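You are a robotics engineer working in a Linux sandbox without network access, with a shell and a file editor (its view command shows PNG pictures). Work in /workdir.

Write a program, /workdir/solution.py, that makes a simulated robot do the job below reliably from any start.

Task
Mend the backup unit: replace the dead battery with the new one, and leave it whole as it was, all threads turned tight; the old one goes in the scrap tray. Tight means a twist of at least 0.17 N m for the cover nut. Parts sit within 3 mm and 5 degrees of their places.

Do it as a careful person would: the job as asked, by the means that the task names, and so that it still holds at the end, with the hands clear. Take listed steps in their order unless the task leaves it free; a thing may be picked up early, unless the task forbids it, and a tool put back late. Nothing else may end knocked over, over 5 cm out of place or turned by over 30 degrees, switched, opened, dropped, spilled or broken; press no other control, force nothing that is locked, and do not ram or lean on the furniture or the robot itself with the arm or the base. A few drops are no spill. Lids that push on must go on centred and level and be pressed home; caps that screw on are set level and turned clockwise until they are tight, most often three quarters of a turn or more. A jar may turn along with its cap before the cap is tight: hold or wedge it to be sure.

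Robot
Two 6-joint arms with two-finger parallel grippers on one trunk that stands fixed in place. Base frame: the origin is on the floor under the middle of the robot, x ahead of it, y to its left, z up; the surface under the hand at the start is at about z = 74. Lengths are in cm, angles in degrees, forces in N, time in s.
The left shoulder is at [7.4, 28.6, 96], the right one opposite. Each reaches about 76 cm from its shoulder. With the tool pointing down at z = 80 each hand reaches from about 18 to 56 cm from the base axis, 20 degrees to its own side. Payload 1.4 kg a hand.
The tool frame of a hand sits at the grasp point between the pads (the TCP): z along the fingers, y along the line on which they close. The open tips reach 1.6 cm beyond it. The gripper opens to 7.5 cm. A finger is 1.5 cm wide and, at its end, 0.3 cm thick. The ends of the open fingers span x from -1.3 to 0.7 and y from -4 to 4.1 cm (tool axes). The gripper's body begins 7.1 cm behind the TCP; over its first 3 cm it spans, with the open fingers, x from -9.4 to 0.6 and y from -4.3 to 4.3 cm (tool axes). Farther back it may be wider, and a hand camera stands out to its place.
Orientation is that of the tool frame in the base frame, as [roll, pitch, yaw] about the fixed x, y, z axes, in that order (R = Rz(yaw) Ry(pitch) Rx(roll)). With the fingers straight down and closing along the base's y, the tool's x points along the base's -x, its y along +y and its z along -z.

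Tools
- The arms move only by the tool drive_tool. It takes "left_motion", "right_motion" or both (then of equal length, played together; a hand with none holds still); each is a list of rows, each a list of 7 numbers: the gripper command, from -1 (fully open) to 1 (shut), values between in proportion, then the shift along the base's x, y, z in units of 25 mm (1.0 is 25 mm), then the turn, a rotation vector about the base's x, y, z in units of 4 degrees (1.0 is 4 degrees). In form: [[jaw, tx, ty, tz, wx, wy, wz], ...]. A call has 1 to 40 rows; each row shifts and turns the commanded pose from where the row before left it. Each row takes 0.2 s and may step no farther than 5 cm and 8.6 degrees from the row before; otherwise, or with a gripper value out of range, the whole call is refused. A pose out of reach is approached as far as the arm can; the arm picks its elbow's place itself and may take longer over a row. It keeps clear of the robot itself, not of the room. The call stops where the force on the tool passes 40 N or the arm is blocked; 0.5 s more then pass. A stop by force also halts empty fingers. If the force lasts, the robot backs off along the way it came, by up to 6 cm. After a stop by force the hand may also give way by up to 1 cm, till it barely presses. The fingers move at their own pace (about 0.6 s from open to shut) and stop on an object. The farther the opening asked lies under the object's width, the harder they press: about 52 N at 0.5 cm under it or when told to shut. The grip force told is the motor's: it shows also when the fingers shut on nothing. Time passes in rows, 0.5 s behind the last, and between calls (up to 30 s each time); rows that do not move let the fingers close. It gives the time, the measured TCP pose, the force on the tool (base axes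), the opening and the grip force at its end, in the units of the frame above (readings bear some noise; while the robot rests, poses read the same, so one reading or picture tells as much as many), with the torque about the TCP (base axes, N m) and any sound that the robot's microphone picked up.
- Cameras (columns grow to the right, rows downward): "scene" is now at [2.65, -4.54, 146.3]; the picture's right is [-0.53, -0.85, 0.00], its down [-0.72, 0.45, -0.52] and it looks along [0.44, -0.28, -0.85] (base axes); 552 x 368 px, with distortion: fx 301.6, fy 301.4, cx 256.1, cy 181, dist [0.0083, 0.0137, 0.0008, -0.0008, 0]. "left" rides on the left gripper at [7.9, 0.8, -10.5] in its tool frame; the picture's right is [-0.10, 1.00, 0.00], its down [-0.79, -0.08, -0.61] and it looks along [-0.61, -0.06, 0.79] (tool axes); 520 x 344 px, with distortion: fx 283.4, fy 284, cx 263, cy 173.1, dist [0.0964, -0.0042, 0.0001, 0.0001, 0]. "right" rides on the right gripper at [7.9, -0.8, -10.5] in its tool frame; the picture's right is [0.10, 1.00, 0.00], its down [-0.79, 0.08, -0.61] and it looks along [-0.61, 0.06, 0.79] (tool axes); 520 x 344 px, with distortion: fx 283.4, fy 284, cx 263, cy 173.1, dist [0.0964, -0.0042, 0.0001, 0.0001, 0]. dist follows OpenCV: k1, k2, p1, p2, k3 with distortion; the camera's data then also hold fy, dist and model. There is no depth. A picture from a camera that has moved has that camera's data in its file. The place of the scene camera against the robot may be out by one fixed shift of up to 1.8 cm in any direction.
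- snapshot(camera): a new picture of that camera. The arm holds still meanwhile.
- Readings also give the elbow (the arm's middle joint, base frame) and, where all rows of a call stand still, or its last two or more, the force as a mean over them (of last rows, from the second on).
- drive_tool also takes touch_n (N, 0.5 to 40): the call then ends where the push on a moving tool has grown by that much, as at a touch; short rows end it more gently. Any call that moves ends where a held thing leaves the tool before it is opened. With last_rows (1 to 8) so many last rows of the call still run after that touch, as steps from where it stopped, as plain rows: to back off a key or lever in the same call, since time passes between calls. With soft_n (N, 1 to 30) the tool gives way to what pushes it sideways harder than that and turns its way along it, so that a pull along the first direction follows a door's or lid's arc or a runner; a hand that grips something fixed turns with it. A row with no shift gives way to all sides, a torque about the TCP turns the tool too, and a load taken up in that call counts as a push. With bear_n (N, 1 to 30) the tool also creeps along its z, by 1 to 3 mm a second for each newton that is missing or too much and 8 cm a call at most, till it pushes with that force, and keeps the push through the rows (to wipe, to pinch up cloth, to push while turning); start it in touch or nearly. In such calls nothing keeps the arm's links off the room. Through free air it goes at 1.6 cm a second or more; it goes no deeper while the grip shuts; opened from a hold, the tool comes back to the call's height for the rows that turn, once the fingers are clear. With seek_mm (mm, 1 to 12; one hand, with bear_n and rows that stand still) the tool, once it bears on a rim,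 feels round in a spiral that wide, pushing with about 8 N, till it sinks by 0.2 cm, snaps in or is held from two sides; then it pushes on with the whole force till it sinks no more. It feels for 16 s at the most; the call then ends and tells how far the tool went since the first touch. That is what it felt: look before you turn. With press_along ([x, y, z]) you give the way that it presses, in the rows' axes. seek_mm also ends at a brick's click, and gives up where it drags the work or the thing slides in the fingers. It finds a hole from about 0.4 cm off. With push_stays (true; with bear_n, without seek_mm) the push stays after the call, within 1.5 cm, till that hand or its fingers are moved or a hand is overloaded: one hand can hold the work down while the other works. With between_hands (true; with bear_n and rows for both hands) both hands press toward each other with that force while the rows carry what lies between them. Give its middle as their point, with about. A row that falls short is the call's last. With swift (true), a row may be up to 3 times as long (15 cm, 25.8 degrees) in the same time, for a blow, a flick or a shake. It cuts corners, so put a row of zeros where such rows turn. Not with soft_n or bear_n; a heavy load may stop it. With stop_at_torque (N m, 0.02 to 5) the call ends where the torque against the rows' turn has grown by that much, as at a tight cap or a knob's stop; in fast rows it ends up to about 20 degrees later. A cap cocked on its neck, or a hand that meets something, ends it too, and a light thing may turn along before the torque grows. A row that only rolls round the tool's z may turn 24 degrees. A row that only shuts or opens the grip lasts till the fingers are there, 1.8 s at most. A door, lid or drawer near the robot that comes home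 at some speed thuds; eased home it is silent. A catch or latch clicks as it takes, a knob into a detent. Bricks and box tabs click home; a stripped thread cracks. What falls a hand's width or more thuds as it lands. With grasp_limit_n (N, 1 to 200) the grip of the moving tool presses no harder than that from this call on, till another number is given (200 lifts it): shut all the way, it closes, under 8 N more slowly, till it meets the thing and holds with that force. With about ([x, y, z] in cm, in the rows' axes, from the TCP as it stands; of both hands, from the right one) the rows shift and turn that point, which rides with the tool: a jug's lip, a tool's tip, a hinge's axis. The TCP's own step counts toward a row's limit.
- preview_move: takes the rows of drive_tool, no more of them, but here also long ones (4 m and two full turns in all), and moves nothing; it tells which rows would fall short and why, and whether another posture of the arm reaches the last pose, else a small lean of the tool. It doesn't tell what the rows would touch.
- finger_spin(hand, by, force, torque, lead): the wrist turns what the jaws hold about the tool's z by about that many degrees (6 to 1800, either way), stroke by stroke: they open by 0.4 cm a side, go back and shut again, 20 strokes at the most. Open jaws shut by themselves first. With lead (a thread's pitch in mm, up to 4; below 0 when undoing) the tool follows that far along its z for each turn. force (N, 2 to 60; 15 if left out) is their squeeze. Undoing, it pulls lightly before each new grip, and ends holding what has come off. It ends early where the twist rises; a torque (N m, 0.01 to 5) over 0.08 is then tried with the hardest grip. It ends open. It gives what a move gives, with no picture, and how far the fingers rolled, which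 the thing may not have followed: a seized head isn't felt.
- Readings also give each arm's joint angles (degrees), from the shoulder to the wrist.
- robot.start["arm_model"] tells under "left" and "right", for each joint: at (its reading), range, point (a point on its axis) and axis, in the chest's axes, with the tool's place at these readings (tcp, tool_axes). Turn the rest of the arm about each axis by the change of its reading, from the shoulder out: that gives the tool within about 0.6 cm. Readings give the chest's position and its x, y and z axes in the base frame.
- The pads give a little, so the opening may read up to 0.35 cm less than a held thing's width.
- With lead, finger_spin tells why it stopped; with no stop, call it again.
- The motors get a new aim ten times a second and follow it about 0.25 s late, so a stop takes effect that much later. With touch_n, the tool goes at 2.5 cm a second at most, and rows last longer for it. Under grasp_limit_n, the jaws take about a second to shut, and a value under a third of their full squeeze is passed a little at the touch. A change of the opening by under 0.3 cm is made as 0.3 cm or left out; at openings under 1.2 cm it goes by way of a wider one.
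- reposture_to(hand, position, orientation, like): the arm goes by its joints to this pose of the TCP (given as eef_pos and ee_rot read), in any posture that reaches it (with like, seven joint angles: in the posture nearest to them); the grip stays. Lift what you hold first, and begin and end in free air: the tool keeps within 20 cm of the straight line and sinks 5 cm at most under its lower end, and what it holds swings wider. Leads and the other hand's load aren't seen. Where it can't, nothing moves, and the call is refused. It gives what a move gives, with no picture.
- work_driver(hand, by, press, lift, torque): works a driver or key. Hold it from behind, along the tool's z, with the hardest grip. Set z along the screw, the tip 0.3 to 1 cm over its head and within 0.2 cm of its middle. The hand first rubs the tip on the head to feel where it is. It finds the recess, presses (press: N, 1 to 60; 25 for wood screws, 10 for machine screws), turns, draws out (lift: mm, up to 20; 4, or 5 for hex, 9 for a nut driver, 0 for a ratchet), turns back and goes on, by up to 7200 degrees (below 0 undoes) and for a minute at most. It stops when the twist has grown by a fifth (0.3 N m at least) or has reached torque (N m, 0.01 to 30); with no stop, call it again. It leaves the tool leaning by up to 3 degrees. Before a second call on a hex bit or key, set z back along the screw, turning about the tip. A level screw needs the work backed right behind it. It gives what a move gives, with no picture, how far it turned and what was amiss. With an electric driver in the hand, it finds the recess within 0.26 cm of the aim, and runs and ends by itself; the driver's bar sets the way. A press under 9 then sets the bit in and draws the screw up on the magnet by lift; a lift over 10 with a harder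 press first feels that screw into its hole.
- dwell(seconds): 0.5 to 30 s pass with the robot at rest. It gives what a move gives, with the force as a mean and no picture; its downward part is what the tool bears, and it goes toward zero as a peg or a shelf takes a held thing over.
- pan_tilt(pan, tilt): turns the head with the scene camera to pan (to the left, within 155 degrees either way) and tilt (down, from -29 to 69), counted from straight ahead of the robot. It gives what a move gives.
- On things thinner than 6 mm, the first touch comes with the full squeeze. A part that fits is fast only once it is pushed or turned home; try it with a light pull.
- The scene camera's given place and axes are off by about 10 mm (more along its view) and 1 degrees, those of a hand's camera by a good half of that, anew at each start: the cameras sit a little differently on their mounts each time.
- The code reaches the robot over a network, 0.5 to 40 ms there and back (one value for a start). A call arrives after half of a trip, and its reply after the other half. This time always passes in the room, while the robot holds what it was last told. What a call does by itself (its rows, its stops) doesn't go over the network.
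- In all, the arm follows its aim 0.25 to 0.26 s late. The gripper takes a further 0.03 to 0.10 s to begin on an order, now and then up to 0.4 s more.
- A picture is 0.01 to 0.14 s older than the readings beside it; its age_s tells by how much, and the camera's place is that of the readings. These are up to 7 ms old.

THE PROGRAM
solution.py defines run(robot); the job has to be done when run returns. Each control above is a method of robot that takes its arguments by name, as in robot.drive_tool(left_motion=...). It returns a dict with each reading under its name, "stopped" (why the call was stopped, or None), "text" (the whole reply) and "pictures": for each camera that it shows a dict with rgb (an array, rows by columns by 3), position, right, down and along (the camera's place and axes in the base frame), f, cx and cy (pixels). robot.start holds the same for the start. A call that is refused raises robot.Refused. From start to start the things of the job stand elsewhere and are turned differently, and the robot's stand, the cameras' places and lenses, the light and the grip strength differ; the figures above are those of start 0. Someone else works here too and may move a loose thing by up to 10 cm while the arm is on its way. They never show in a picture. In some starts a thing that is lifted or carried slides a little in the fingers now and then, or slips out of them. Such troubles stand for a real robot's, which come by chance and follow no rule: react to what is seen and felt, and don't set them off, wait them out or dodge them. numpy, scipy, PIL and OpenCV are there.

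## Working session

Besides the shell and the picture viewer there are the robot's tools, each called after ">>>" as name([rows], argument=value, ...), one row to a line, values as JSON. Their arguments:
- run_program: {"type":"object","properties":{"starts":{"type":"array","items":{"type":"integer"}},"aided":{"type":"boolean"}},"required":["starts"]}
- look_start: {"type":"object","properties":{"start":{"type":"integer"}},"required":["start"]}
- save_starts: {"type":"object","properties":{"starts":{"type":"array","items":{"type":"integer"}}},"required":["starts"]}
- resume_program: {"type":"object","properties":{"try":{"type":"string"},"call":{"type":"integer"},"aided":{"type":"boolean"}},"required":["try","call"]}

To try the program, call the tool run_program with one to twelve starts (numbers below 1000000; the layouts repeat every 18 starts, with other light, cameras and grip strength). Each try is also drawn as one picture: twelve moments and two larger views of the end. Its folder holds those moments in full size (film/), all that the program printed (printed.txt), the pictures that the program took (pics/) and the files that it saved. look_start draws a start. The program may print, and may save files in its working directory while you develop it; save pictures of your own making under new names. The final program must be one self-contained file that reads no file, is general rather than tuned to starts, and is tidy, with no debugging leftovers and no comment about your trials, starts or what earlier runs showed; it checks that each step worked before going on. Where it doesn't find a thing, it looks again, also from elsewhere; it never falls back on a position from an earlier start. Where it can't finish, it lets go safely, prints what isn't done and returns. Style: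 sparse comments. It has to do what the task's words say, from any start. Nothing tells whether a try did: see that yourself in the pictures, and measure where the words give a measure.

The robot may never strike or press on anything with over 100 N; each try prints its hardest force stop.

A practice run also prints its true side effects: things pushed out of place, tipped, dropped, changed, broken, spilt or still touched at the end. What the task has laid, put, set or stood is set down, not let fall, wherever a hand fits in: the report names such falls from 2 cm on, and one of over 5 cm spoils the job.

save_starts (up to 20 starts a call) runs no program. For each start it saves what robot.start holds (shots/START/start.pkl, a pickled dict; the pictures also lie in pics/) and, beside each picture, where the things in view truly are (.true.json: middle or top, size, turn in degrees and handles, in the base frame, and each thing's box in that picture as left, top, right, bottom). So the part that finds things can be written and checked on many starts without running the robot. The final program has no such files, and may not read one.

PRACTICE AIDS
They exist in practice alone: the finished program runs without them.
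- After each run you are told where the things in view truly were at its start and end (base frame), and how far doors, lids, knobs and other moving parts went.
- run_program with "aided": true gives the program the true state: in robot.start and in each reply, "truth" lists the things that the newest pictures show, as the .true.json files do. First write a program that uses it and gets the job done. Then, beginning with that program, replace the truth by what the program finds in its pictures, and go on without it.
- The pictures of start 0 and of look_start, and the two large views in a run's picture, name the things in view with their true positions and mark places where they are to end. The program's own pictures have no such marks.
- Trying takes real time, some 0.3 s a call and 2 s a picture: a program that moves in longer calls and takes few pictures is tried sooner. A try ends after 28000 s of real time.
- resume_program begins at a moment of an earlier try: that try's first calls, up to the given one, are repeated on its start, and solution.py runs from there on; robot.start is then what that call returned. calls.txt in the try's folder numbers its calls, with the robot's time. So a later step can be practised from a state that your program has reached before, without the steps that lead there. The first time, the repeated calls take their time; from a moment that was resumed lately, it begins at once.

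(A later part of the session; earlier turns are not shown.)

```bash
cd /workdir; cat src/g_plan.py
```

```text
# ---------------------------------------------------------------- planning

HOVER = 4.0
DRAG_OPENING = 4.5


class Leg:
    """One carry: which arm takes the thing how, and where it puts it."""

    def __init__(self, arm, grip, start, target, final, cost):
        self.arm, self.grip, self.start, self.target, self.final, self.cost = arm, grip, start, target, final, cost

    def claim(self, thing):
        """Points that the hand and the thing take up at either end."""
        points = np.vstack([apply(self.grip.T, hand_with_fingers(self.grip.opening)), thing.points])
        return np.vstack([apply(self.start, points), apply(self.target, points)])


class Terrain:
    """What a hand that moves one thing has to keep clear of, and where the thing may be put."""

    def __init__(self, bare, clutter, placed, claims=()):
        built = heights(placed)
        layer = np.maximum(built, clutter)
        self.wide, self.tight = grown(layer, 1.5), grown(np.where(layer > 0, layer, -0.7), 0.5)
        self.bare = bare & (built == 0)
        self.ceiling = np.full(layer.shape, 50, 'f4')
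        for P in claims:
            np.minimum.at(self.ceiling, cells(P), P[:, 2] - TABLE)
        self.ceiling = -grown(-self.ceiling, 2.5)

    def crowding(self, T, opening, graze=np.inf):
        """The cost of the things near each tool pose T; graze is that of fingers that might touch them."""
        clear, fingers = clearance(self.wide, T, HAND), clearance(self.tight, T, finger_points(opening + 1))
        return np.where(clear > 0.9, 1 / np.maximum(clear, 0.9), np.inf) + np.where(fingers < 0.1, graze, 0)

    def effort(self, arm, T, opening, lift, graze=np.inf):
        """The cost of each tool pose T; infinite where it or the lift from it is out of reach or blocked."""
        room = np.minimum(arm.room(T), arm.room(raised(T, lift)))
        cost = np.where(room > 3, 25 / np.maximum(room, 3), np.inf)
        cost[room > 3] += self.crowding(T[room > 3], opening, graze)
        return cost

    def ease(self, arms, grips, places):
        """How well the best of the grips can be had on a thing at each of the places; it goes on below zero."""
        best = np.full(len(places), -200.0)
        for arm, grip in itertools.product(arms, grips):
            T = places @ grip.T
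            room = np.minimum(arm.room(T), arm.room(raised(T, HOVER))).clip(None, 20) - grip.cost
            k = np.flatnonzero(room > best)
            k = k[self.crowding(T[k], grip.opening) < np.inf]
            best[k] = room[k]
        return best

    def margin(self, thing, places):
        """How far the thing keeps within the bare table at each of the places."""
        return depth_in(self.bare)[cells(apply(places.astype('f4'), thing.points))].min(-1)

    def spots(self, thing):
        """Poses in which the thing can lie on bare table, and their costs."""
        corners = apply(thing.rest, thing.shape.blocks().reshape(-1, 3))
        low, high = corners.min(0), corners.max(0)
        x, y = combos(*(np.linspace(a, b, int((b - a) / 2) + 2) for a, b in zip(low[:2], high[:2])))
        margin = depth_in(self.bare & (self.ceiling > high[2] + 1))
        i, j = 3 * np.array(np.nonzero(margin[:156:3, ::3] > 1.8))
        k, yaw = combos(np.arange(len(i)), np.arange(0, 360, 15))
        T = standing(XS[i[k]], YS[j[k]], yaw)
        least = margin[cells(apply(T.astype('f4'), np.c_[x, y, 0 * x]))].min(1)
        return T[least > 1.8] @ thing.rest, 6 / least[least > 1.8].clip(0, 6)


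def tray_margin(T):
    """How far a battery with the pose T in the tray keeps from its walls."""
    return ([7.2, 9.2] - np.abs(apply(T, DEAD.blocks()[0])[..., :2])).min((-1, -2))


def tray_spots(tray):
    T = standing(*combos(np.arange(-4, 4.1), np.arange(-6, 6.1), np.arange(0, 360, 10)), 0.4)
    T = T[tray_margin(T) > 1.6]
    return tray @ T, 6 / tray_margin(T)


def plan_route(arms, terrain, thing, goals, goal_costs, seated=None, relay=True, held=None):
    """The cheapest carries that bring the thing to one of the goals, by way of the table if need be.

    A goal in the unit comes with the terrain `seated`. With held = (arm, grip) the thing is in that hand."""
    def efforts(ways, places, within=None, graze=0):
        ground, *limits = (within, thing.lift, graze) if within else (terrain, HOVER)
        return np.array([ground.effort(arm, places @ grip.T, grip.opening, *limits) for arm, grip in ways])

    def grip_costs(ways):
        return np.array([grip.cost for _, grip in ways])

    ways = [(arm, grip) for arm in arms for grip in thing.grips if not grip.skew]
    if held:
        first, first_cost = [held], np.zeros((1, 1))
    else:
        first = ways if thing.inside else list(itertools.product(arms, thing.grips))
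        within = (thing.inside or thing.astray) and terrain
        cost = grip_costs(first) + efforts(first, thing.T[None], within, 8 * thing.astray)[:, 0]
        first, first_cost = list(itertools.compress(first, cost < np.inf)), cost[cost < np.inf, None]
    if not first or not len(goals):
        return []
    cost = first_cost + efforts(first, goals, seated) + goal_costs
    cost[[bool(seated and grip.skew) for _, grip in first]] = np.inf
    i, goal = np.unravel_index(cost.argmin(), cost.shape)
    best, least = [Leg(*first[i], thing.T, goals[goal], True, cost[i, goal])], cost[i, goal]
    if relay and least > 7:
        spots, spot_costs = terrain.spots(thing)
        if len(spots):
            table, first_table = efforts(ways, spots), efforts(first, spots)
            ends, onward, stages = goals, efforts(ways, goals, seated) + goal_costs, []
            for _ in range(2):
                total = table + (onward.min(1) + grip_costs(ways) + 3)[:, None]
                stages.insert(0, (total.argmin(0), onward.argmin(1), ends))
                value = total.min(0) + spot_costs
                cost = first_cost + first_table + value
                i, spot = np.unravel_index(cost.argmin(), cost.shape)
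                if cost[i, spot] < least:
                    least = cost[i, spot]
                    best = [Leg(*first[i], thing.T, spots[spot], False, least)]
                    for way_at, end_of, places in stages:
                        way = way_at[spot]
                        spot = end_of[way]
                        best.append(Leg(*ways[way], best[-1].target, places[spot], places is goals, least))
                ends, onward = spots, table + value
    return best if least < np.inf else []


def dragged(point, move):
    """How a battery moves, in its own frame, when that point on it is dragged along."""
    T, lever = np.eye(4), np.array([-point[1], point[0]])
    for _ in range(8):
        step = np.linalg.solve(np.eye(2) + np.outer(lever, lever) / 24, (move @ T[:3, :3])[:2] / 8)
        T = T @ standing(*step, np.degrees(step @ lever / 24), 0)
    return T


@functools.cache
def possible_drags():
    """In a battery's frame: tool poses with the upper pad on its top, the moves and their outcomes."""
    turn, lean, roll = combos(np.arange(0, 360, 10), (55, 60), (-90, 90))
    R = down(turn, lean) @ rz(roll)
    across = DRAG_OPENING * R[:, :, 1] * np.sign(R[:, 2:, 1])
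    moves = [length * rz(way)[:, 0] for way in range(0, 360, 20) for length in (3.6, 7)]
    moves = np.array([move for move in moves if abs(move[1]) < 3.7])  # more might tip it over
    found = []
    for point in itertools.product((-3.6, 3.6), (-0.8, 0.8), [5.2]):
        lower_tip = point - across + np.reshape([-1, 0, 1], (3, 1, 1)) * R[:, :, 0]
        clear = (np.abs(lower_tip[..., :2]) - [4.85, 2.15]).max(-1).min(0) > 0.7
        starts = pose(R, point - across / 2 - 1.6 * R[:, :, 2])
        found.append((starts[clear], moves, [dragged(point, move) for move in moves]))
    return found


def drags(arm, terrain, battery, place, slid):
    """The drags that the arm can give a battery at that place: cost, arm, start, end and outcome."""
    for starts, moves, outcomes in possible_drags():
        starts, outcomes = place @ starts, place @ outcomes
        costs = terrain.effort(arm, starts, DRAG_OPENING, HOVER) / 4
        k = np.argsort(costs)[:min(12, np.isfinite(costs).sum())]
        if len(k):
            ends = pose(p=moves @ place[:3, :3].T)[:, None] @ starts[k]
            costs = costs[k] + terrain.effort(arm, ends, DRAG_OPENING, HOVER) / 4
            costs += 1.5 * unit(moves)[:, :1] ** 4  # lengthwise it slides less easily
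            for way in slid:
                costs += 5 * (unit(moves) @ (way @ place[:3, :3])).clip(0)[:, None] ** 4
            for cost, end, outcome, margin in zip(costs, ends, outcomes, terrain.margin(battery, outcomes)):
                if cost.min() < np.inf and margin > 0.7:
                    yield 1 + cost.min(), arm, starts[k[cost.argmin()]], end[cost.argmin()], outcome


def plan_drag(arms, terrain, battery, slid):
    """The first of a few drags that bring a battery well within reach; gives arm, start, end and outcome.

    slid lists the directions in which the pad has slid off."""
    chains = [(0, None, battery.T)]
    for _ in range(6):
        longer = [(cost + more, first or drag, drag[-1]) for (cost, first, place), arm in itertools.product(chains, arms)
                  for more, *drag in drags(arm, terrain, battery, place, slid)]
        if not longer:
            break
        longer.sort(key=lambda chain: -chain[0])
        chains = list({(*np.round(c[2][:2, 3] / 1.2), round(yaw_of(c[2]) / 6)): c for c in longer}.values())
        costs, places = np.array([chain[0] for chain in chains]), np.array([chain[2] for chain in chains])
        farther = pose(p=unit(places[:, :3, 3] * [1, 1, 0])) @ places
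        ease = np.minimum(*(terrain.ease(arms, battery.grips, T) for T in (places, farther)))
        order = np.argsort(costs - ease.clip(None, 10))
        if ease[order[0]] > 3:
            return chains[order[0]][1]
        chains = [chains[i] for i in order[:16]]
    raise Trouble(f'the {battery.name} is out of reach')


class Stroke:
    """How an arm works a nut: its grip, and the tool's yaws at either end of a stroke and where it has most room."""

    def __init__(self, arm, grip, low, high, best):
        self.arm, self.grip, self.low, self.high, self.best = arm, grip, low, high, best
        self.axis = None

    def at(self, yaw):
        return self.axis @ pose(rz(yaw)) @ self.grip.T

    def yaw(self):
        return self.low + (yaw_of(inv(self.axis) @ self.arm.T @ inv(self.grip.T)) - self.low + 60) % 360 - 60

    def turn(self, end, step, **options):
        """Turns the tool about the nut's axis to the yaw `end`."""
        start = self.yaw()
        yaws = start + (end - start) * eased(abs(end - start) / step)
        return self.arm.follow(self.arm.ik(self.at(yaws)), swift=True, **options)

    def let_go(self):
        self.arm.relax()
        self.arm.grip(self.grip.opening)


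def plan_stroke(ways, terrain, nut, seat):
    found, yaws = [], np.arange(-360, 360, 5)
    for arm, grip in ways:
        T = seat @ pose(rz(yaws)) @ grip.T
        room = np.minimum(arm.room(T), arm.room(raised(T, 2)))
        free = np.isfinite(terrain.effort(arm, T, grip.opening, nut.lift, 0)) & (room > 7)
        for bend in (62, 52, 44, 36):
            good = free & (arm.ik(raised(T, 1))[:, 2] > bend)
            run = max((r[good[r]] for r in np.split(np.arange(len(yaws)), np.flatnonzero(~good))), key=len)
            if len(run) > 8:
                trim = max(0, len(run) - 43) // 2
                run = run[trim:len(run) - trim]
                low, high, best = yaws[[run[0], run[-1], run[3 + room[run[3:]].argmax()]]]
                cost = 600 / (high - low) + abs(grip.lean - 15) / 20 + (62 - bend) / 8
                found.append((cost, Stroke(arm, grip, low, high, best)))
    if not found:
        raise Trouble(f'no arm can turn the {nut.name}')
    return min(found, key=lambda f: f[0])[1]
```

```bash
cd /workdir; cat src/i_job.py
```

```text
# ---------------------------------------------------------------- handling the parts

TIGHT = 0.4  # N m as read, well over what the job asks plus the joints' friction
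SEARCH = [(0, 0)] * 3 + [r * rz(137.5 * k)[:2, 0] for k, r in enumerate(0.1 * np.sqrt(np.arange(1, 14)))]
SLIPS = [((0.25, 0.06, 0.25, 0.7, 2.5, 1), 1.15), ((0.9, 0.08, 0.9, 1, 3, 1.5), 1), ((0.5, 0.08, 0.5, 1, 10, 1.5), 1)]


class Job(Bench):
    slid = ()  # the directions in which a drag has failed

    def holder(self, thing):
        return next((arm for arm in self.arms if arm.load is thing), None)

    def gauge(self, arm, view):
        """Measures how the load lies in the hand: as before, shifted, or tilted between the pads."""
        self.check_load(arm)
        thing, supposed, others, found = arm.load, arm.T @ inv(arm.hold.T), self.placed(), []
        for spread, favour in [((0.6, 0.6, 0.6, 10, 3, 3), 1)] if arm.hold.skew else SLIPS:
            match = view.track(thing.shape, supposed, spread, others, arm.T)
            change = untwist(inv(arm.T) @ match.T @ arm.hold.T) / [0.9, 1, 0.9, 9, 10, 9]
            likeness = max(view.likeness(thing.shape, match.T, others), 0.05)
            found.append((favour * match.fit * match.count * likeness * np.exp(-0.03 * change @ change), match))
            keep_track(view, self, 'gauge', thing, supposed, spread, self.placed(), arm.T, match)  #DEV
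        match = max(found, key=lambda f: f[0])[1]
        log('gauge', thing.name, 'fit', match.fit, match.count, 'in tool', untwist(inv(arm.T) @ match.T @ arm.hold.T), 'width', arm.width, np.array([f[0] for f in found]))  #DEV
        if match.fit > 0.48:
            arm.hold.T = inv(match.T) @ arm.T

    def reach(self, thing, arm, grip):
        """Brings the open fingers round the thing; gives its measured pose."""
        planned_for = thing.T
        arm.grip(grip.opening)
        self.swing(arm, raised(planned_for @ grip.T, HOVER))
        seen = self.see(thing, arm.look())
        if norm(gap(planned_for, seen)[:2]) > 2:
            raise Trouble(f'the {thing.name} has moved')
        if thing.shape is NUT and not thing.inside:
            seen = pose(arm.T[:3, :3] @ grip.T[:3, :3].T, seen[:3, 3])
        T = seen @ grip.T
        if min(arm.room(T), arm.room(raised(T, HOVER))) < 1:
            thing.shun(grip)
            raise Trouble(f'the {thing.name} is out of reach')
        if norm(gap(arm.T, T)[:2]) > 0.25:
            arm.line(raised(T, HOVER - 0.7))
        arm.settle(T, 0.15)
        log('reach', thing.name, gap(arm.T, T))  #DEV
        if norm(gap(arm.T, T)[:3]) > 0.6:
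            arm.line(raised(T, HOVER))
            thing.shun(grip)
            raise Trouble(f'the fingers are held off the {thing.name}')
        return seen

    def close(self, thing, arm, grip, force=200):
        arm.grip(0, grasp_limit_n=force)
        log('closed', arm.width, gap(thing.T @ grip.T, arm.T))  #DEV
        if not -0.4 < arm.width - grip.width < 0.4 + abs(grip.skew) / 20:
            log('bad width', arm.width)  #DEV
            arm.grip(grip.opening)
            arm.line(raised(arm.T, HOVER))
            if thing.inside:
                self.check_seat(thing, arm)
            thing.shun(grip)
            raise Trouble(f'the {thing.name} was missed')

    def take(self, thing, arm, grip):
        seen = self.reach(thing, arm, grip)
        self.close(thing, arm, grip)
        self.lift(thing, arm, grip, seen)

    def lift(self, thing, arm, grip, seen):
        height = thing.lift if thing.inside or thing.astray else HOVER
        arm.load, arm.hold, arm.weight = thing, copy.copy(grip), thing.weight
        thing.inside = thing.astray = False
        above = raised(seen @ grip.T, height)
        arm.line(above, step=0.8, free=False)
        log('lift', thing.name, gap(arm.T, above), arm.reading('contact_force'))  #DEV
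        if grip.skew and arm.width < grip.width + 0.15:  # the pads have turned it square to them
            arm.hold.T = pose(rx(-grip.skew) @ grip.T[:3, :3], grip.T[:3, 3] * [1, 0, 1])
        self.gauge(arm, arm.look())

    def let_go(self, arm, height):
        thing, grip = arm.load, arm.hold
        thing.T, thing.claims = arm.T @ inv(grip.T), []
        arm.load, arm.weight = None, 0.0
        arm.relax()
        arm.grip(grip.opening)
        arm.line(raised(arm.T, height), step=1)

    def put(self, arm, target, on=None):
        """Sets the load down at the target, on the table or on a thing."""
        thing = arm.load
        self.swing(arm, raised(target @ arm.hold.T, HOVER))
        view = arm.look()
        self.gauge(arm, view)
        if on:
            self.confirm(on, view)
        T = target @ arm.hold.T
        if min(arm.room(T), arm.room(raised(T, HOVER))) < 0.5:
            raise Trouble(f'the place for the {thing.name} is out of reach')
        arm.line(raised(T, 0.7), step=1)
        for depth in np.arange(0.2, 3, 0.6):
            arm.line(raised(T, -depth), step=0.3, push=2 + thing.weight / 2)
            log('put', thing.name, depth, gap(T, arm.T), arm.reading('contact_force'))  #DEV
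            if arm.T[2, 3] > T[2, 3] - depth:
                break
        self.check_load(arm)
        if arm.T[2, 3] > T[2, 3] + 1.5:
            arm.line(raised(T, HOVER + 1))
            self.bare[cells(apply(target, thing.points))] = False
            raise Elsewhere(on) if on else Trouble(f'something lies under the {thing.name}')
        self.let_go(arm, HOVER)
        self.note(thing, thing.T)
        try:
            self.see(thing, arm.look())
        except Elsewhere:
            self.inspect(thing)

    def insert(self, arm, turn=0.0):
        """Brings the load into its guides in the unit; gives the pose of its seat."""
        thing, spin = arm.load, pose(rz(turn))
        self.swing(arm, raised(self.case.T @ thing.seat @ spin @ arm.hold.T, thing.lift))
        seat = self.case.T @ thing.seat @ spin
        point = inv(arm.hold.T)[:3, 3]

        def over(height, shift=(0, 0)):
            return pose(p=[*shift, height]) @ seat @ arm.hold.T

        def offset():
            return gap(seat, arm.T @ inv(arm.hold.T))

        def measure():
            view = arm.look()
            self.gauge(arm, view)
            return seat if thing is self.cover else self.see(self.case, view) @ thing.seat @ spin

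        def entered():
            return offset()[2] < thing.entry - 0.35 and norm(offset()[:2]) < 0.6

        drift, seat = np.zeros(2), measure()
        for k, shift in enumerate(SEARCH):
            if min(arm.room(over(0)), arm.room(over(thing.entry + 1))) < 0.5:
                raise Trouble(f'the seat of the {thing.name} is out of reach')
            arm.line(over(thing.entry + 0.9, shift), step=1)
            if k % 3 == 0:
                seat = measure()
            for _ in range(4):
                arm.nudge(over(thing.entry + 0.5, shift), point)
                log('nudged', offset())  #DEV
                if norm(offset()[:2] - shift) < 0.05:
                    break
            log('above', thing.name, k, shift, offset())  #DEV
            arm.line(over(thing.entry - 0.5, shift - drift), step=0.3, push=1)
            log('landed', offset(), arm.reading('contact_force'))  #DEV
            if not entered():
                drift = np.clip(drift + 0.7 * (offset()[:2] - shift), -0.3, 0.3)
                ring = [r * rz(60 * i)[:2, 0] for i, r in enumerate([*np.linspace(0.05, 0.25, 12), 0.15, 0])]
                arm.follow(arm.ik(np.array([over(thing.entry - 0.4, shift + s) for s in ring])), push=1)
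                log('rubbed', offset(), arm.reading('contact_force'))  #DEV
            self.check_load(arm)
            if entered():
                return pose(p=[*offset()[:2], 0]) @ seat
            if offset()[2] > thing.entry + 0.9:
                break
            if offset()[2] < thing.entry - 0.2:
                arm.line(over(thing.entry + 0.5, offset()[:2]), step=1, free=False)
        arm.line(over(thing.lift, offset()[:2]), step=1, free=False)
        raise Trouble(f'the {thing.name} does not go in')

    def fit(self, arm):
        thing = arm.load
        T = self.insert(arm) @ arm.hold.T
        arm.line(raised(T, 0.2), step=0.4, push=1)
        for push in (3, 6, 11) if thing is self.bridge else (3, 6):
            arm.line(T, push=push + thing.weight / 2)
            log('press', thing.name, push, gap(T, arm.T), arm.reading('contact_force'))  #DEV
        self.check_load(arm)
        if arm.T[2, 3] > T[2, 3] + 0.35:
            arm.line(raised(T, thing.lift), step=1, free=False)
            raise Trouble(f'the {thing.name} does not go home')
        self.let_go(arm, HOVER)
        thing.inside = True
        self.note(self.case, self.case.T)
        self.check_seat(thing, arm)

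    def check_seat(self, thing, arm):
        """Raises unless the part, just let go, is seen to sit in its place."""
        for T in [None, *self.viewpoints(arm, thing.T[:3, 3], 10, 2)]:
            if T is not None:
                self.try_swing(arm, T)
            view, seat = arm.look(), self.case.T @ thing.seat
            with contextlib.suppress(Elsewhere):
                seat = self.see(self.case, view) @ thing.seat
            match = view.track(thing.shape, seat, (0.3, 0.3, 0.3, 2, 2, 2), self.placed(thing))
            log('seat', thing.name, match.fit, untwist(inv(seat) @ match.T))  #DEV
            keep_track(view, self, 'seat', thing, seat, (0.3, 0.3, 0.3, 2, 2, 2), self.placed(thing), seat, match)  #DEV
            if match.fit > 0.4 and sits(untwist(inv(seat) @ match.T)):
                return
        thing.inside, thing.astray = False, True
        raise Elsewhere(thing)

    def plan(self, thing, goal, without=()):
        """A route to the goal: the unit, the tray or, with None, a spot on the table."""
        arm = self.holder(thing)
        claims = [claim for other in self.things if other is not thing for claim in other.claims]
        for kept_free in (claims, []):
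            terrain = self.terrain(thing, *without, claims=kept_free)
            if goal is self.case:
                goals, costs = (self.case.T @ thing.seat)[None], np.zeros(1)
            elif goal is self.tray:
                goals, costs = tray_spots(self.tray.T)
            else:
                goals, costs = terrain.spots(thing)
                costs = costs + norm(goals[:, :2, 3] - self.case.T[:2, 3]) / 30
            seated = goal is self.case and Terrain(self.bare, self.clutter, [(CASE, self.case.T)] + [
                (t.shape, t.T) for t in self.lying(thing, self.case) if not t.inside or thing is not self.new])
            route = plan_route(self.arms, terrain, thing, goals, costs, seated, goal is not None, arm and (arm, arm.hold))
            log('route', thing.name, show_route(route))  #DEV
            if route or not claims:
                break
        return route

    def carry(self, thing, leg, goal):
        arm, fitting = leg.arm, leg.final and goal is self.case
        blind = fitting and thing is self.cover  # the cover in the hand hides the unit
        if not arm.load:
            if blind:
                self.swing(arm, raised(leg.target @ leg.grip.T, HOVER))
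                self.see(self.case, arm.look())
            self.take(thing, arm, leg.grip)
            if leg.grip.skew:  # how it has come to lie in the hand calls for a new plan
                return
        if not fitting:
            return self.put(arm, leg.target, goal if leg.final else None)
        try:
            self.fit(arm)
        except Trouble as trouble:
            if not arm.load:
                raise
            log('TROUBLE in fit', trouble)  #DEV
            self.recover(trouble)
            thing.shun(leg.grip)
            self.move(thing)
            raise Trouble(f'the {thing.name} is not fitted') from trouble

    def arrived(self, thing, goal):
        if self.holder(thing) or thing.inside or thing.astray:
            return False
        return not goal or (goal is self.tray and tray_margin(inv(goal.T) @ thing.T) > -0.8)

    def move(self, thing, goal=None):
        for _ in range(8):
            if self.arrived(thing, goal):
                return
            route = self.plan(thing, goal)
            if route:
                self.carry(thing, route[0], goal)
                if route[0].final and goal is self.case:
                    return
            elif thing is self.new and not self.holder(thing) and not thing.inside:
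                self.draw_nearer()
            else:
                break
        raise Trouble(f'there is no way to move the {thing.name}')

    def drag(self, arm, seen, start, end):
        """Drags the new battery by a pad pressed on its top, in stretches too short for the pad to slip off."""
        battery, pad = self.new, [0, DRAG_OPENING / 2 * np.sign(start[2, 1]), 1.6]
        way, length, led = unit(gap(start, end)[:3]), norm(gap(start, end)[:3]), 0.0
        push = 8 + 2 * (way @ seen[:3, 0]) ** 2
        arm.settle(raised(start, 0.7), 0.3)
        arm.line(start, step=0.3, push=7)
        log('pushed', push, gap(start, arm.T), arm.reading('contact_force'))  #DEV
        while led < length + 1.5 and gap(arm.T, end)[:3] @ way > 0.4:
            before, at = arm.T, apply(inv(seen) @ arm.T, pad)[:2]
            stretch = min(1.2, *([4.55, 1.85] - at * np.sign(way @ seen[:3, :2])))
            led += stretch
            T = pose(p=led * way) @ start
            if stretch < 0.35 or arm.room(T) < 0:
                break
            if not arm.line(T, step=0.3, push=push, pull=0.4 * push * way[:2]):
                push = max(push - 2, 6)
            log('pushed', at, led, gap(T, arm.T)[:3], arm.reading('contact_force'))  #DEV
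            battery.T = battery.T @ dragged(at, 0.7 * gap(before, arm.T)[:3] @ seen[:3, :3])
            try:
                seen = self.see(battery, arm.look())
            except Elsewhere:
                break
        arm.relax()
        if arm.T[2, 3] < start[2, 3] - 0.9:  # a fingertip that leans on the mat catches in it
            tip = pose(p=apply(arm.T, np.multiply(pad, [1, -1, 1])))
            arm.line(tip @ pose(rot(20 * unit(np.cross(UP, arm.T[:3, 2])))) @ inv(tip) @ arm.T, step=1, free=False)
        arm.line(raised(arm.T, HOVER + 1), step=1)

    def draw_nearer(self):
        battery, planned_for = self.new, self.new.T
        arm, start, end, after = plan_drag(self.arms, self.terrain(battery), battery, self.slid)
        log('push', arm.name, start[:3, 3], end[:3, 3], arm.ik(start).round(), 'expect', after[:2, 3], yaw_of(after))  #DEV
        arm.grip(DRAG_OPENING)
        self.swing(arm, raised(start, HOVER))
        seen = self.see(battery, arm.look())
        if norm(untwist(inv(planned_for) @ battery.T) / [1, 1, 1, 5, 5, 5]) < 1.2:
            self.drag(arm, seen, *seen @ inv(planned_for) @ [start, end])
        arm.grip(7.5)
        self.persist(self.inspect, battery)
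        log('pushed to', battery.T[:2, 3], yaw_of(battery.T))  #DEV
        if norm(gap(planned_for, battery.T)[:2]) < norm(gap(planned_for, after)[:2]) / 3:
            self.slid += (unit(gap(start, end)[:3]),)

    def prepare(self):
        """Brings the new battery within one carry of the unit, and keeps room for the big moves."""
        removed = (*self.nuts, self.cover, self.bar, self.bridge)
        for _ in range(14):
            route = self.plan(self.new, self.case)
            if self.holder(self.new) and len(route) < 2:
                self.move(self.new)
            elif len(route) > 1:
                self.carry(self.new, route[0], self.case)
            elif route := route or self.plan(self.new, self.case, removed):
                break
            else:
                self.draw_nearer()
        else:
            raise Trouble('the new battery is out of reach')
        self.new.claims = [leg.claim(self.new) for leg in route]
        for thing, goal, without in ((self.dead, self.tray, removed), (self.cover, None, self.nuts)):
            thing.claims = [leg.claim(thing) for leg in self.plan(thing, goal, without)]

    def unscrew(self, nut):
        if nut.inside:
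            stroke = plan_stroke(itertools.product(self.arms, nut.grips), self.terrain(nut), nut, nut.T)
            arm, grip, span = stroke.arm, stroke.grip, stroke.high - stroke.low
            log('stroke', arm.name, grip.lean, stroke.low, stroke.high, stroke.best)  #DEV
            stroke.axis = self.reach(nut, arm, grip.turned(stroke.low))
            for turned in range(span, 12 * 360, span):
                self.close(nut, arm, grip, 40)
                start, end = arm.T[2, 3], stroke.at(stroke.high)
                stroke.turn(stroke.high, 12, push=-2.5)
                log('undo', turned, gap(end, arm.T), arm.reading('contact_force'), arm.reading('torque'), arm.width)  #DEV
                if (arm.T[2, 3] > start + 0.3 or turned > 5.5 * 360) and all(arm.pulls(end, height) for height in (1, 2)):
                    break
                stroke.let_go()
                stroke.axis = raised(stroke.axis, PITCH * span / 360 * (turned < 6.5 * 360))
                stroke.turn(stroke.low, 20)
                log('back', gap(stroke.at(stroke.low), arm.T))  #DEV
            else:
                arm.line(raised(arm.T, HOVER))
                raise Trouble(f'the {nut.name} does not come off')
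            self.lift(nut, arm, grip, stroke.axis @ pose(rz(stroke.high)))
        self.move(nut)

    def start_nut(self, nut):
        """Brings the nut onto its stud, or the fingers round it if it is there; gives the stroke to turn it."""
        terrain, arm, yaws = self.terrain(nut), self.holder(nut), np.arange(0, 360, 15)
        ways = [(arm, arm.hold)] if arm else list(itertools.product(self.arms, nut.grips))
        if not arm and not nut.inside:
            places = nut.T @ pose(rz(yaws))
            efforts = {(a, g): terrain.effort(a, places @ g.T, g.opening, HOVER) for a, g in ways}
            ways = [way for way in ways if efforts[way].min() < np.inf]
        stroke = plan_stroke(ways, terrain, nut, self.case.T @ nut.seat)
        arm, grip = stroke.arm, stroke.grip
        log('stroke', arm.name, grip.lean, stroke.low, stroke.high, stroke.best)  #DEV
        if nut.inside:
            stroke.axis = self.reach(nut, arm, grip.turned(stroke.best))
            return stroke
        if not arm.load:
            nut.T = places[efforts[arm, grip].argmin()]
            self.take(nut, arm, grip)
        stroke.axis, stroke.grip = raised(self.insert(arm, stroke.best) @ pose(rz(-stroke.best)), 0.5), arm.hold
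        arm.load, arm.weight, nut.inside = None, 0.0, True
        self.note(self.case, self.case.T)
        return stroke

    def wrench(self, nut, stroke):
        """Gives a nut that has run down small further turns; tells whether it bears the full twist."""
        arm, start = stroke.arm, np.clip(stroke.best + 20, stroke.low + 40, stroke.high)
        stroke.turn(start, 20)
        self.close(nut, arm, stroke.grip, 38)
        for yaw in start - np.arange(3, 46, 3):
            stroke.turn(yaw, 2, push=2.5)
            log('wrench', start - yaw, start - stroke.yaw(), arm.reading('torque'), arm.width)  #DEV
            tight = arm.reading('torque')[2] > TIGHT
            if tight:
                break
        stroke.let_go()
        return tight

    def screw(self, nut):
        if nut.astray:
            self.move(nut)
        stroke = self.start_nut(nut)
        arm, turned, stops, tight = stroke.arm, 0, 0, False
        while not tight and turned < 9 * 360 and stops < 6:
            self.close(nut, arm, stroke.grip, 30)
            start = stroke.yaw()
            stopped = not stroke.turn(stroke.low, 12, push=2.5, stop_at_torque=0.3) or arm.reading('torque')[2] > 0.3
            log('do', turned, stopped, False, gap(stroke.at(stroke.yaw()), arm.T), arm.reading('contact_force'), arm.reading('torque'), arm.width)  #DEV
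            gain = max(start - stroke.yaw(), 20)
            turned, stops = turned + gain, stops + stopped
            stroke.let_go()
            stroke.grip = next(grip for grip in nut.grips if grip.lean == stroke.grip.lean)
            stroke.axis = raised(stroke.axis, -PITCH * gain / 360 * (turned < 6.5 * 360))
            tight = stopped and self.wrench(nut, stroke)
            if not tight:
                stroke.turn(stroke.high, 20)
        arm.line(raised(arm.T, HOVER), step=1)
        try:
            self.check_seat(nut, arm)
        except Elsewhere as trouble:
            self.recover(trouble)
            self.unscrew(nut)
            raise Trouble(f'the {nut.name} does not run down') from trouble
        if not tight:
            raise Trouble(f'the {nut.name} does not get tight')

    def stand_down(self):
        """Sets down whatever is held and takes the hands away."""
        for arm in self.arms:
            with contextlib.suppress(Trouble, Stuck):
                if arm.load:
                    self.move(arm.load)
            with contextlib.suppress(Trouble, Stuck):
                if arm.load:
                    arm.line(raised(arm.T, TABLE - (arm.T @ inv(arm.hold.T))[2, 3]), step=1, free=False, touch_n=10)
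                    self.let_go(arm, HOVER)
                self.withdraw(arm)

    def steps(self):
        return [('find the things', self.survey),
                ('bring the new battery within reach', self.prepare),
                *((f'take off the {nut.name}', self.unscrew, nut) for nut in self.nuts),
                *((f'take off the {part.name}', self.move, part) for part in (self.cover, self.bar, self.bridge)),
                ('put the dead battery in the scrap tray', self.move, self.dead, self.tray),
                *((f'fit the {part.name}', self.move, part, self.case)
                  for part in (self.new, self.bridge, self.bar, self.cover)),
                *((f'tighten the {nut.name}', self.screw, nut) for nut in self.nuts),
                ('clear the hands', self.withdraw, *self.arms)]


def run(robot):
    job = Job(robot)
    steps = job.steps()
    first = restore(job, globals())  #DEV
    for i, (_, *step) in enumerate(steps):
        if i < first: continue  #DEV
        checkpoint(job, i, _)  #DEV
        try:
            job.persist(*step)
        except (Trouble, Stuck) as trouble:
            job.stand_down()
            print(f'Stopped: {trouble}. Not done: ' + '; '.join(name for name, *_ in steps[i:]) + '.')
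            return
    print('The battery is replaced and the unit is closed.')
```

```bash
cd /workdir; cat src/h_bench.py
```

```text
# ---------------------------------------------------------------- moving about the bench and looking

HOME = np.array([-55.0, -5, 92, 75, 90, 0])


def sits(offset):
    """Whether a part that is so far off its seat counts as sitting in it."""
    return norm(offset[:2]) < 0.4 and offset[2] < 0.25 and norm(offset[3:5]) < 3.5 and abs(offset[5]) < 10


class Bench:
    """What is known of the things, and how the arms move among them and look at them."""

    def __init__(self, robot):
        self.link = Link(robot)
        self.arms = [Arm(self.link, name) for name in ('left', 'right')]
        self.case, self.tray = Thing('backup unit', CASE), Thing('scrap tray', TRAY)
        self.nuts = [make_nut(f'{side} nut', stud) for side, stud in zip(('left', 'right'), STUDS)]
        self.cover, self.bar, self.bridge = make_cover(), make_bar(), make_bridge()
        self.dead, self.new = make_battery('dead battery', DEAD), make_battery('new battery', NEW)
        for part in (*self.nuts, self.cover, self.bar, self.bridge, self.dead):
            part.inside = True
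        self.things = [self.case, self.tray, *self.nuts, self.cover, self.bar, self.bridge, self.dead, self.new]
        self.bare, self.clutter = heights([]) > 0, heights([])
        self.head_error = np.zeros(3)

    def lying(self, *without):
        without += tuple(arm.load for arm in self.arms)
        return [thing for thing in self.things if thing.T is not None and thing not in without]

    def placed(self, *without):
        return [(thing.shape, thing.T) for thing in self.lying(*without)]

    def terrain(self, *without, claims=()):
        return Terrain(self.bare, self.clutter, self.placed(*without), claims)

    def obstacles(self):
        return grown(np.maximum(heights(self.placed()), self.clutter), 2)

    def note(self, thing, T):
        """Takes a measured pose as the thing's, set level on what carries it."""
        if thing.shape is NUT and not thing.inside:
            T = pose(rz(bearing(T[:3, 3])), T[:3, 3])
        if thing is self.bar and T[:2, 0] @ thing.T[:2, 0] < 0:  # it looks the same both ways
            T = T @ pose(rz(180))
        if thing.astray:
            off_seat, off_table = untwist(inv(self.case.T @ thing.seat) @ T), T @ inv(thing.rest)
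            thing.inside = norm(off_seat[:2]) < 0.5 and (thing.shape is NUT or sits(off_seat))
            thing.astray = not thing.inside and (off_table[2, 3] > TABLE + 0.9 or off_table[2, 2] < 0.99)
            T = self.case.T @ thing.seat if thing.inside else T
        if thing is self.case or thing.inside:
            U = T @ inv(thing.seat)
            self.case.T = standing(*apply(U, [0, 0, 6])[:2], yaw_of(U))
            for part in self.things:
                if part.inside:
                    part.T = self.case.T @ part.seat
        elif thing.astray:
            thing.T = T
        else:
            thing.T = raised(levelled(T @ inv(thing.rest)), 0.4 * (thing is self.dead)) @ thing.rest

    def shape_of(self, thing):
        """The thing's shape; for the unit, with what can be seen of the parts in it."""
        if thing is not self.case:
            return thing.shape
        shape = SHELL if self.cover.inside else CASE
        for part in self.nuts if self.cover.inside else self.things:
            if part.inside:
                shape = shape.plus(part.shape, part.seat[:3, 3])
        return shape

    def travel(self, arm, q):
        """Goes up as far as needed, across and down to the joint angles q."""
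        layer, points, u = self.obstacles(), arm.points(), np.linspace(0, 1, 30)[:, None]
        for _ in range(3):
            out, back = rising(arm.side, arm.q), rising(arm.side, q)
            for i, j in sorted(itertools.product(range(len(out)), repeat=2), key=lambda k: k[0] + k[1] + 0.1 * max(k)):
                if clearance(layer, arm.fk(out[i] + u * (back[j] - out[i])), points).min() > 2.5:
                    break
            else:
                raise Trouble(f'the {arm.name} arm has no free way')
            arrived = arm.follow(paced(arm.side, [*out[:i + 1], *back[j::-1]]))
            log('travel', arm.name, i, j, q.round(), 'miss', arm.q - q)  #DEV
            self.check_load(arm)
            if arrived:
                return
        raise Trouble(f'the {arm.name} arm is held up')

    def check_load(self, arm):
        """Raises if the load has left the fingers."""
        thing = arm.load
        if thing and arm.width < 0.5:
            thing.T, thing.astray = levelled(arm.T @ inv(arm.hold.T)), True
            log('DROPPED', thing.name, gap(self.case.T @ thing.seat, arm.T @ inv(arm.hold.T)))  #DEV
            arm.load, arm.weight = None, 0.0
            arm.relax()
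            arm.grip(7.5)
            raise Elsewhere(thing)

    def withdraw(self, *arms):
        for arm in arms:
            if np.abs(arm.q - HOME).max() > 8:
                self.travel(arm, HOME)

    def swing(self, arm, T):
        if arm.room(T) < 1:
            raise Trouble(f'the {arm.name} arm does not reach')
        self.withdraw(*(other for other in self.arms if other is not arm))
        self.travel(arm, arm.ik(T))

    def try_swing(self, arm, T):
        try:
            self.swing(arm, T)
        except Elsewhere:
            raise
        except Trouble:
            return False
        return True

    def viewpoints(self, arm, point, distance, count, most_lean=50):
        """Tool poses, as unlike as may be, from which the hand's camera shows the point."""
        yaw, lean, d = combos(np.arange(-180, 180, 15), np.arange(-20, most_lean + 1, 10), distance + np.arange(0, 30, 3))
        R = down(yaw, lean)
        T = pose(R, point - d[:, None] * (R @ [-0.25, 0, 0.97]))
        q = arm.ik(T) - arm.offset
        good = (slack(q) > 10) & (q[:, 0] < 50) & (q[:, 0] > -110) & (norm(T[:, :2, 3] - shoulder(arm.side)[:2]) > 18)
        good[good] = clearance(self.obstacles(), T[good], arm.points()) > 4
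        if not good.any():
            return []
        good &= d <= d[good].min() + 7
        T, q = T[good], q[good] * [1, 1, 1, 1, 1, 0.6]
        chosen = [np.argmin(d[good] + np.abs(lean[good] - 10) / 5 + np.abs(q[:, 4:] - [90, 0]).sum(1) / 8)]
        while len(chosen) < min(count, len(q)):
            chosen.append(norm(q[:, None] - q[chosen]).min(1).argmax())
        return list(T[chosen])

    def nearest(self, point):
        """The arms, the free ones and the nearer first."""
        return sorted(self.arms, key=lambda arm: (arm.load is not None, norm(point[:2] - shoulder(arm.side)[:2])))

    def glance(self, pan=None):
        """A picture of the scene camera, with the arms in it marked."""
        if pan is not None:
            self.link.call('pan_tilt', pan=float(pan), tilt=55.0)
        view = View(self.link.call('snapshot', camera='scene')['pictures']['scene'])
        view.camera[:3, 3] -= self.head_error
        view.hide(solid for arm in self.arms for solid in arm.links())
        keep_view(view, 'scene', self.link.readings)  #DEV
        return view

    def loads(self):
        return [(arm.load.shape, arm.T @ inv(arm.hold.T)) for arm in self.arms if arm.load]

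    def see(self, thing, view):
        """Measures a thing near its known pose. Gives the pose as the arm that looks must take it."""
        if thing.inside:
            return self.see(self.case, view) @ thing.seat
        shape, others = self.shape_of(thing), self.loads()
        others += [(t.shape, t.T) for t in self.lying(thing) if not (t.inside and thing is self.case)]
        frame = pose(p=apply(thing.T, shape.blocks().mean((0, 1))))
        level, found = [(0.4, 0.4, 0.2, 0.6, 0.6, 1.5), (1.5, 1.5, 0.45, 1, 1, 5)], []
        for spread in [(1, 1, 1, 6, 6, 6)] if thing.astray else level:
            match = view.track(shape, thing.T, spread, others, frame)
            likeness = view.likeness(shape, match.T, others)
            log('see', thing.name, spread[0], 'fit', match.fit, match.count, 'like', likeness, gap(thing.T, match.T), 'err', error(thing.name, match.T, thing.shape))  #DEV
            keep_track(view, self, 'see', thing, thing.T, spread, others, frame, match)  #DEV
            if match.fit > 0.42 and match.count > 25 and likeness > (0.2 if match.fit > 0.65 else 0.4):
                found.append(match)
                if match.fit > 0.6:
                    break
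        if not found:
            raise Elsewhere(thing)
        T = max(found, key=lambda match: match.fit).T
        self.note(thing, T)
        return T

    def confirm(self, thing, near):
        """Raises unless the head's picture or, if that shows too little, the near one bears out the thing's pose."""
        others = self.placed(thing) + self.loads()
        for view in (self.glance(bearing(thing.T[:3, 3])), near):
            match = view.track(thing.shape, thing.T, (0.6, 0.6, 0.3, 0.6, 0.6, 1.5), others)
            log('confirm', match.fit, match.count, view.likeness(thing.shape, match.T, others), gap(thing.T, match.T))  #DEV
            if match.count > 60:
                break
        if norm(gap(thing.T, match.T)[:2]) > 1.8 or view.likeness(thing.shape, match.T, others) < 0.45:
            raise Elsewhere(thing)

    def spot(self, thing, view, centre, radius):
        """Searches a picture for a thing that lies on the table."""
        avoid = [t.T[:3, 3] for t in self.lying(thing, self.tray) if not t.inside]
        under = [(TRAY, self.tray.T)] if thing is self.dead else []
        T, score = view.search(self.shape_of(thing), centre, radius, thing.rest, avoid, under, (0.5, 1, 1))
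        log('spot', thing.name, score, T is not None and (T[:3, 3], yaw_of(T).round()), 'err', T is not None and error(thing.name, T, thing.shape))  #DEV
        thing.hunch = [T[:3, 3]] if score > 0.3 else []
        if score > 0.5:
            self.note(thing, T)
        return score > 0.5

    def spot_fallen(self, thing, views):
        """Searches pictures for a thing that may lie anyhow; takes the pose that they all bear out best."""
        def support(T):
            matches = [view.track(thing.shape, T, (0.4, 0.4, 0.4, 3, 3, 3), others) for view in views]
            return np.mean([m.fit * view.likeness(thing.shape, m.T, others, True) for view, m in zip(views, matches)])

        others, over_seat = self.placed(thing), raised(self.case.T @ thing.seat, 1)
        avoid = [nut.T[:3, 3] for nut in self.nuts if nut is not thing and thing.shape is NUT]
        rests = [thing.rest, *(pose(p=height * UP) for height in (2, 4.3, 6.6, 8.9))]
        poses = [view.track(thing.shape, over_seat, (1, 1, 1, 8, 8, 8), others, raised(over_seat, 2)).T for view in views]
        poses += [view.search(thing.shape, thing.T[:3, 3], 18, rest, avoid, others, (1, 8, 8))[0]
                  for view in views for rest in rests]
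        score, T = max(((support(T), T) for T in poses if T is not None), key=lambda f: f[0], default=(0, None))
        log('fallen', thing.name, score, T is not None and (T[:3, 3], rotvec(T[:3, :3]), untwist(inv(self.case.T @ thing.seat) @ T), error(thing.name, T, thing.shape)))  #DEV
        if score > 0.12:
            self.note(thing, T)
        return score > 0.12

    def inspect(self, thing):
        """Goes to measure a thing from near by."""
        for arm in self.nearest(thing.T[:3, 3]):
            for T in self.viewpoints(arm, thing.T[:3, 3] + 3 * UP, 12, 2):
                if self.try_swing(arm, T):
                    return self.see(thing, arm.look())
        raise Trouble(f'no hand can look at the {thing.name}')

    def views(self, centre, count):
        """Goes to look at a place from the hands, steeply first."""
        steep = [(arm, T) for arm in self.nearest(centre) for T in self.viewpoints(arm, np.r_[centre[:2], TABLE], 22, 3, 20)]
        any_way = [(arm, T) for arm in self.nearest(centre) for T in self.viewpoints(arm, np.r_[centre[:2], TABLE], 22, 3)]
        for arm, T in (steep + any_way)[:count]:
            if self.try_swing(arm, T):
                yield arm.look()

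    def find(self, thing, centres, radius):
        """Searches round the centres, from the head and then from the hands."""
        if thing.astray and self.spot_fallen(thing, list(self.views(centres[0], 3))):
            return
        if thing.shape is not NUT:
            self.withdraw(*self.arms)
            if self.spot(thing, self.glance(bearing(centres[0])), centres[0], radius):
                return
        for count, centre in itertools.product((1, 7), centres):
            if any(self.spot(thing, view, centre, radius) for view in self.views(centre, count)):
                return
        raise Trouble(f'the {thing.name} is not found')

    def recover(self, trouble):
        if isinstance(trouble, Elsewhere):
            self.find(trouble.thing, [trouble.thing.T[:3, 3]], 15)

    def persist(self, action, *arguments):
        """Does something, trying again after a setback and looking for what has been moved."""
        for tries_left in range(5, -1, -1):
            try:
                return action(*arguments)
            except Trouble as trouble:
                log('TROUBLE', trouble)  #DEV
                if not tries_left:
                    raise
                self.recover(trouble)

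    def calibrate(self, arm, first):
        """Finds the errors of the arm's joint readings from pictures of the closed unit."""
        middle, pivot, seen = pose(p=COVER_TOP * UP), pose(p=shoulder(arm.side)), []
        known = np.r_[self.case.T[:2, 3], yaw_of(self.case.T)]
        spread = [0.7, 0.7, 0.7, 4, 3, 3, 3, 3, 3, 0.6, 0.6, 0.3, *[10 if first else 0.02] * 3]

        def base(x):
            return pivot @ twist(x[6:12]) @ inv(pivot)

        def misfit(x):
            """x holds the errors of the joints, of the shoulder's pose and of the unit's place."""
            q, units = map(np.array, zip(*seen))
            hands = base(x) @ fk(arm.side, q + x[:6])
            misses = [untwist(T) for T in inv(standing(*known + x[12:]) @ middle) @ hands @ units @ middle]
            misses = (misses / np.repeat([0.12, 0.3], 3)).ravel()
            # The errors turn the hand by degrees, but shift the fingertips little.
            tips = (hands - fk(arm.side, q))[:, :3, 3].mean(0)
            return np.r_[misses / (1 + misses ** 2 / 4) ** 0.25, tips / 0.3, x / spread]

        for T in self.viewpoints(arm, apply(self.case.T, COVER_TOP * UP), 7, 9):
            if not self.try_swing(arm, T):
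                continue
            view = arm.look()
            doubt = (0.6, 0.6, 0.3, 1, 1, 1.5) if seen else (1.5, 1.5, 0.4, 3, 3, 3)
            match = view.track(CLOSED, self.case.T, doubt, frame=pose(p=arm.T[:3, 3]))
            log('calibration view', match.fit, gap(self.case.T, match.T))  #DEV
            keep_track(view, self, 'cal', self.case, self.case.T, doubt, [], pose(p=arm.T[:3, 3]), match)  #DEV
            if match.fit > 0.7:
                seen.append((arm.raw + arm.play, inv(arm.T) @ view.track(CLOSED, match.T, (0.3, 0.3, 0.3, 2, 2, 2)).T))
                x = least_squares(misfit, np.zeros(15)).x
                arm.offset, arm.base = x[:6], base(x)
                if first:
                    self.note(self.case, standing(*known + x[12:]))
                log('offset', x, 'rms', np.sqrt((misfit(x)[:-18].reshape(-1, 6) ** 2).mean(0)), 'err', error('backup unit', standing(*known + x[12:]), CASE))  #DEV
            if len(seen) == (7 if first else 5):
                break
        if first and len(seen) < 3:
            raise Elsewhere(self.case)

    def survey(self):
        pan = self.link.robot.start['head pan, tilt'][0]
        before = self.glance(pan)
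        for arm in self.arms:
            arm.find_mount()
            arm.restart()
            self.travel(arm, HOME)
            arm.find_mount()
            arm.grip(7.5)
        view = self.glance().filled(before)
        ahead = rz(pan) @ [55, 0, 0]
        if not self.spot(self.case, view, ahead, 40):
            self.find(self.case, self.case.hunch + [rz(pan + turn) @ [50, 0, 0] for turn in (25, 0, -25, 50, -50)], 25)
        seen_from_head = self.case.T
        missing = [t for t in (self.new, self.tray) if not self.spot(t, view, (ahead + self.case.T[:3, 3]) / 2, 55)]
        self.bare, self.clutter = bare_ground(view, self.placed())
        for thing in missing:
            self.find(thing, [*thing.hunch, *self.hiding_places(view)], 20)
        for arm in self.nearest(self.case.T[:3, 3]):
            self.persist(self.calibrate, arm, not any(a.offset.any() for a in self.arms))
        self.head_error = seen_from_head[:3, 3] - self.case.T[:3, 3]
        log('head error', self.head_error)  #DEV
        view.camera[:3, 3] -= self.head_error
        for thing in (self.tray, self.new):
            if thing not in missing:
                thing.T = pose(p=-self.head_error) @ thing.T
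            self.persist(self.inspect, thing)
        self.bare, self.clutter = bare_ground(view, self.placed())

    def hiding_places(self, view):
        """Points near the known things round which the head has seen no bare table, nearest first."""
        points = np.transpose(combos(np.arange(0, 76, 15.0), np.arange(-75, 76, 15.0), [TABLE]))
        known = np.array([thing.T[:3, 3] for thing in self.lying()])
        far = norm(points[:, None] - known).min(1) + 30 * view.shows(view.project(apply(inv(view.camera), points)))
        return points[np.argsort(far + 30 * self.bare[cells(points)])[:8]]
```

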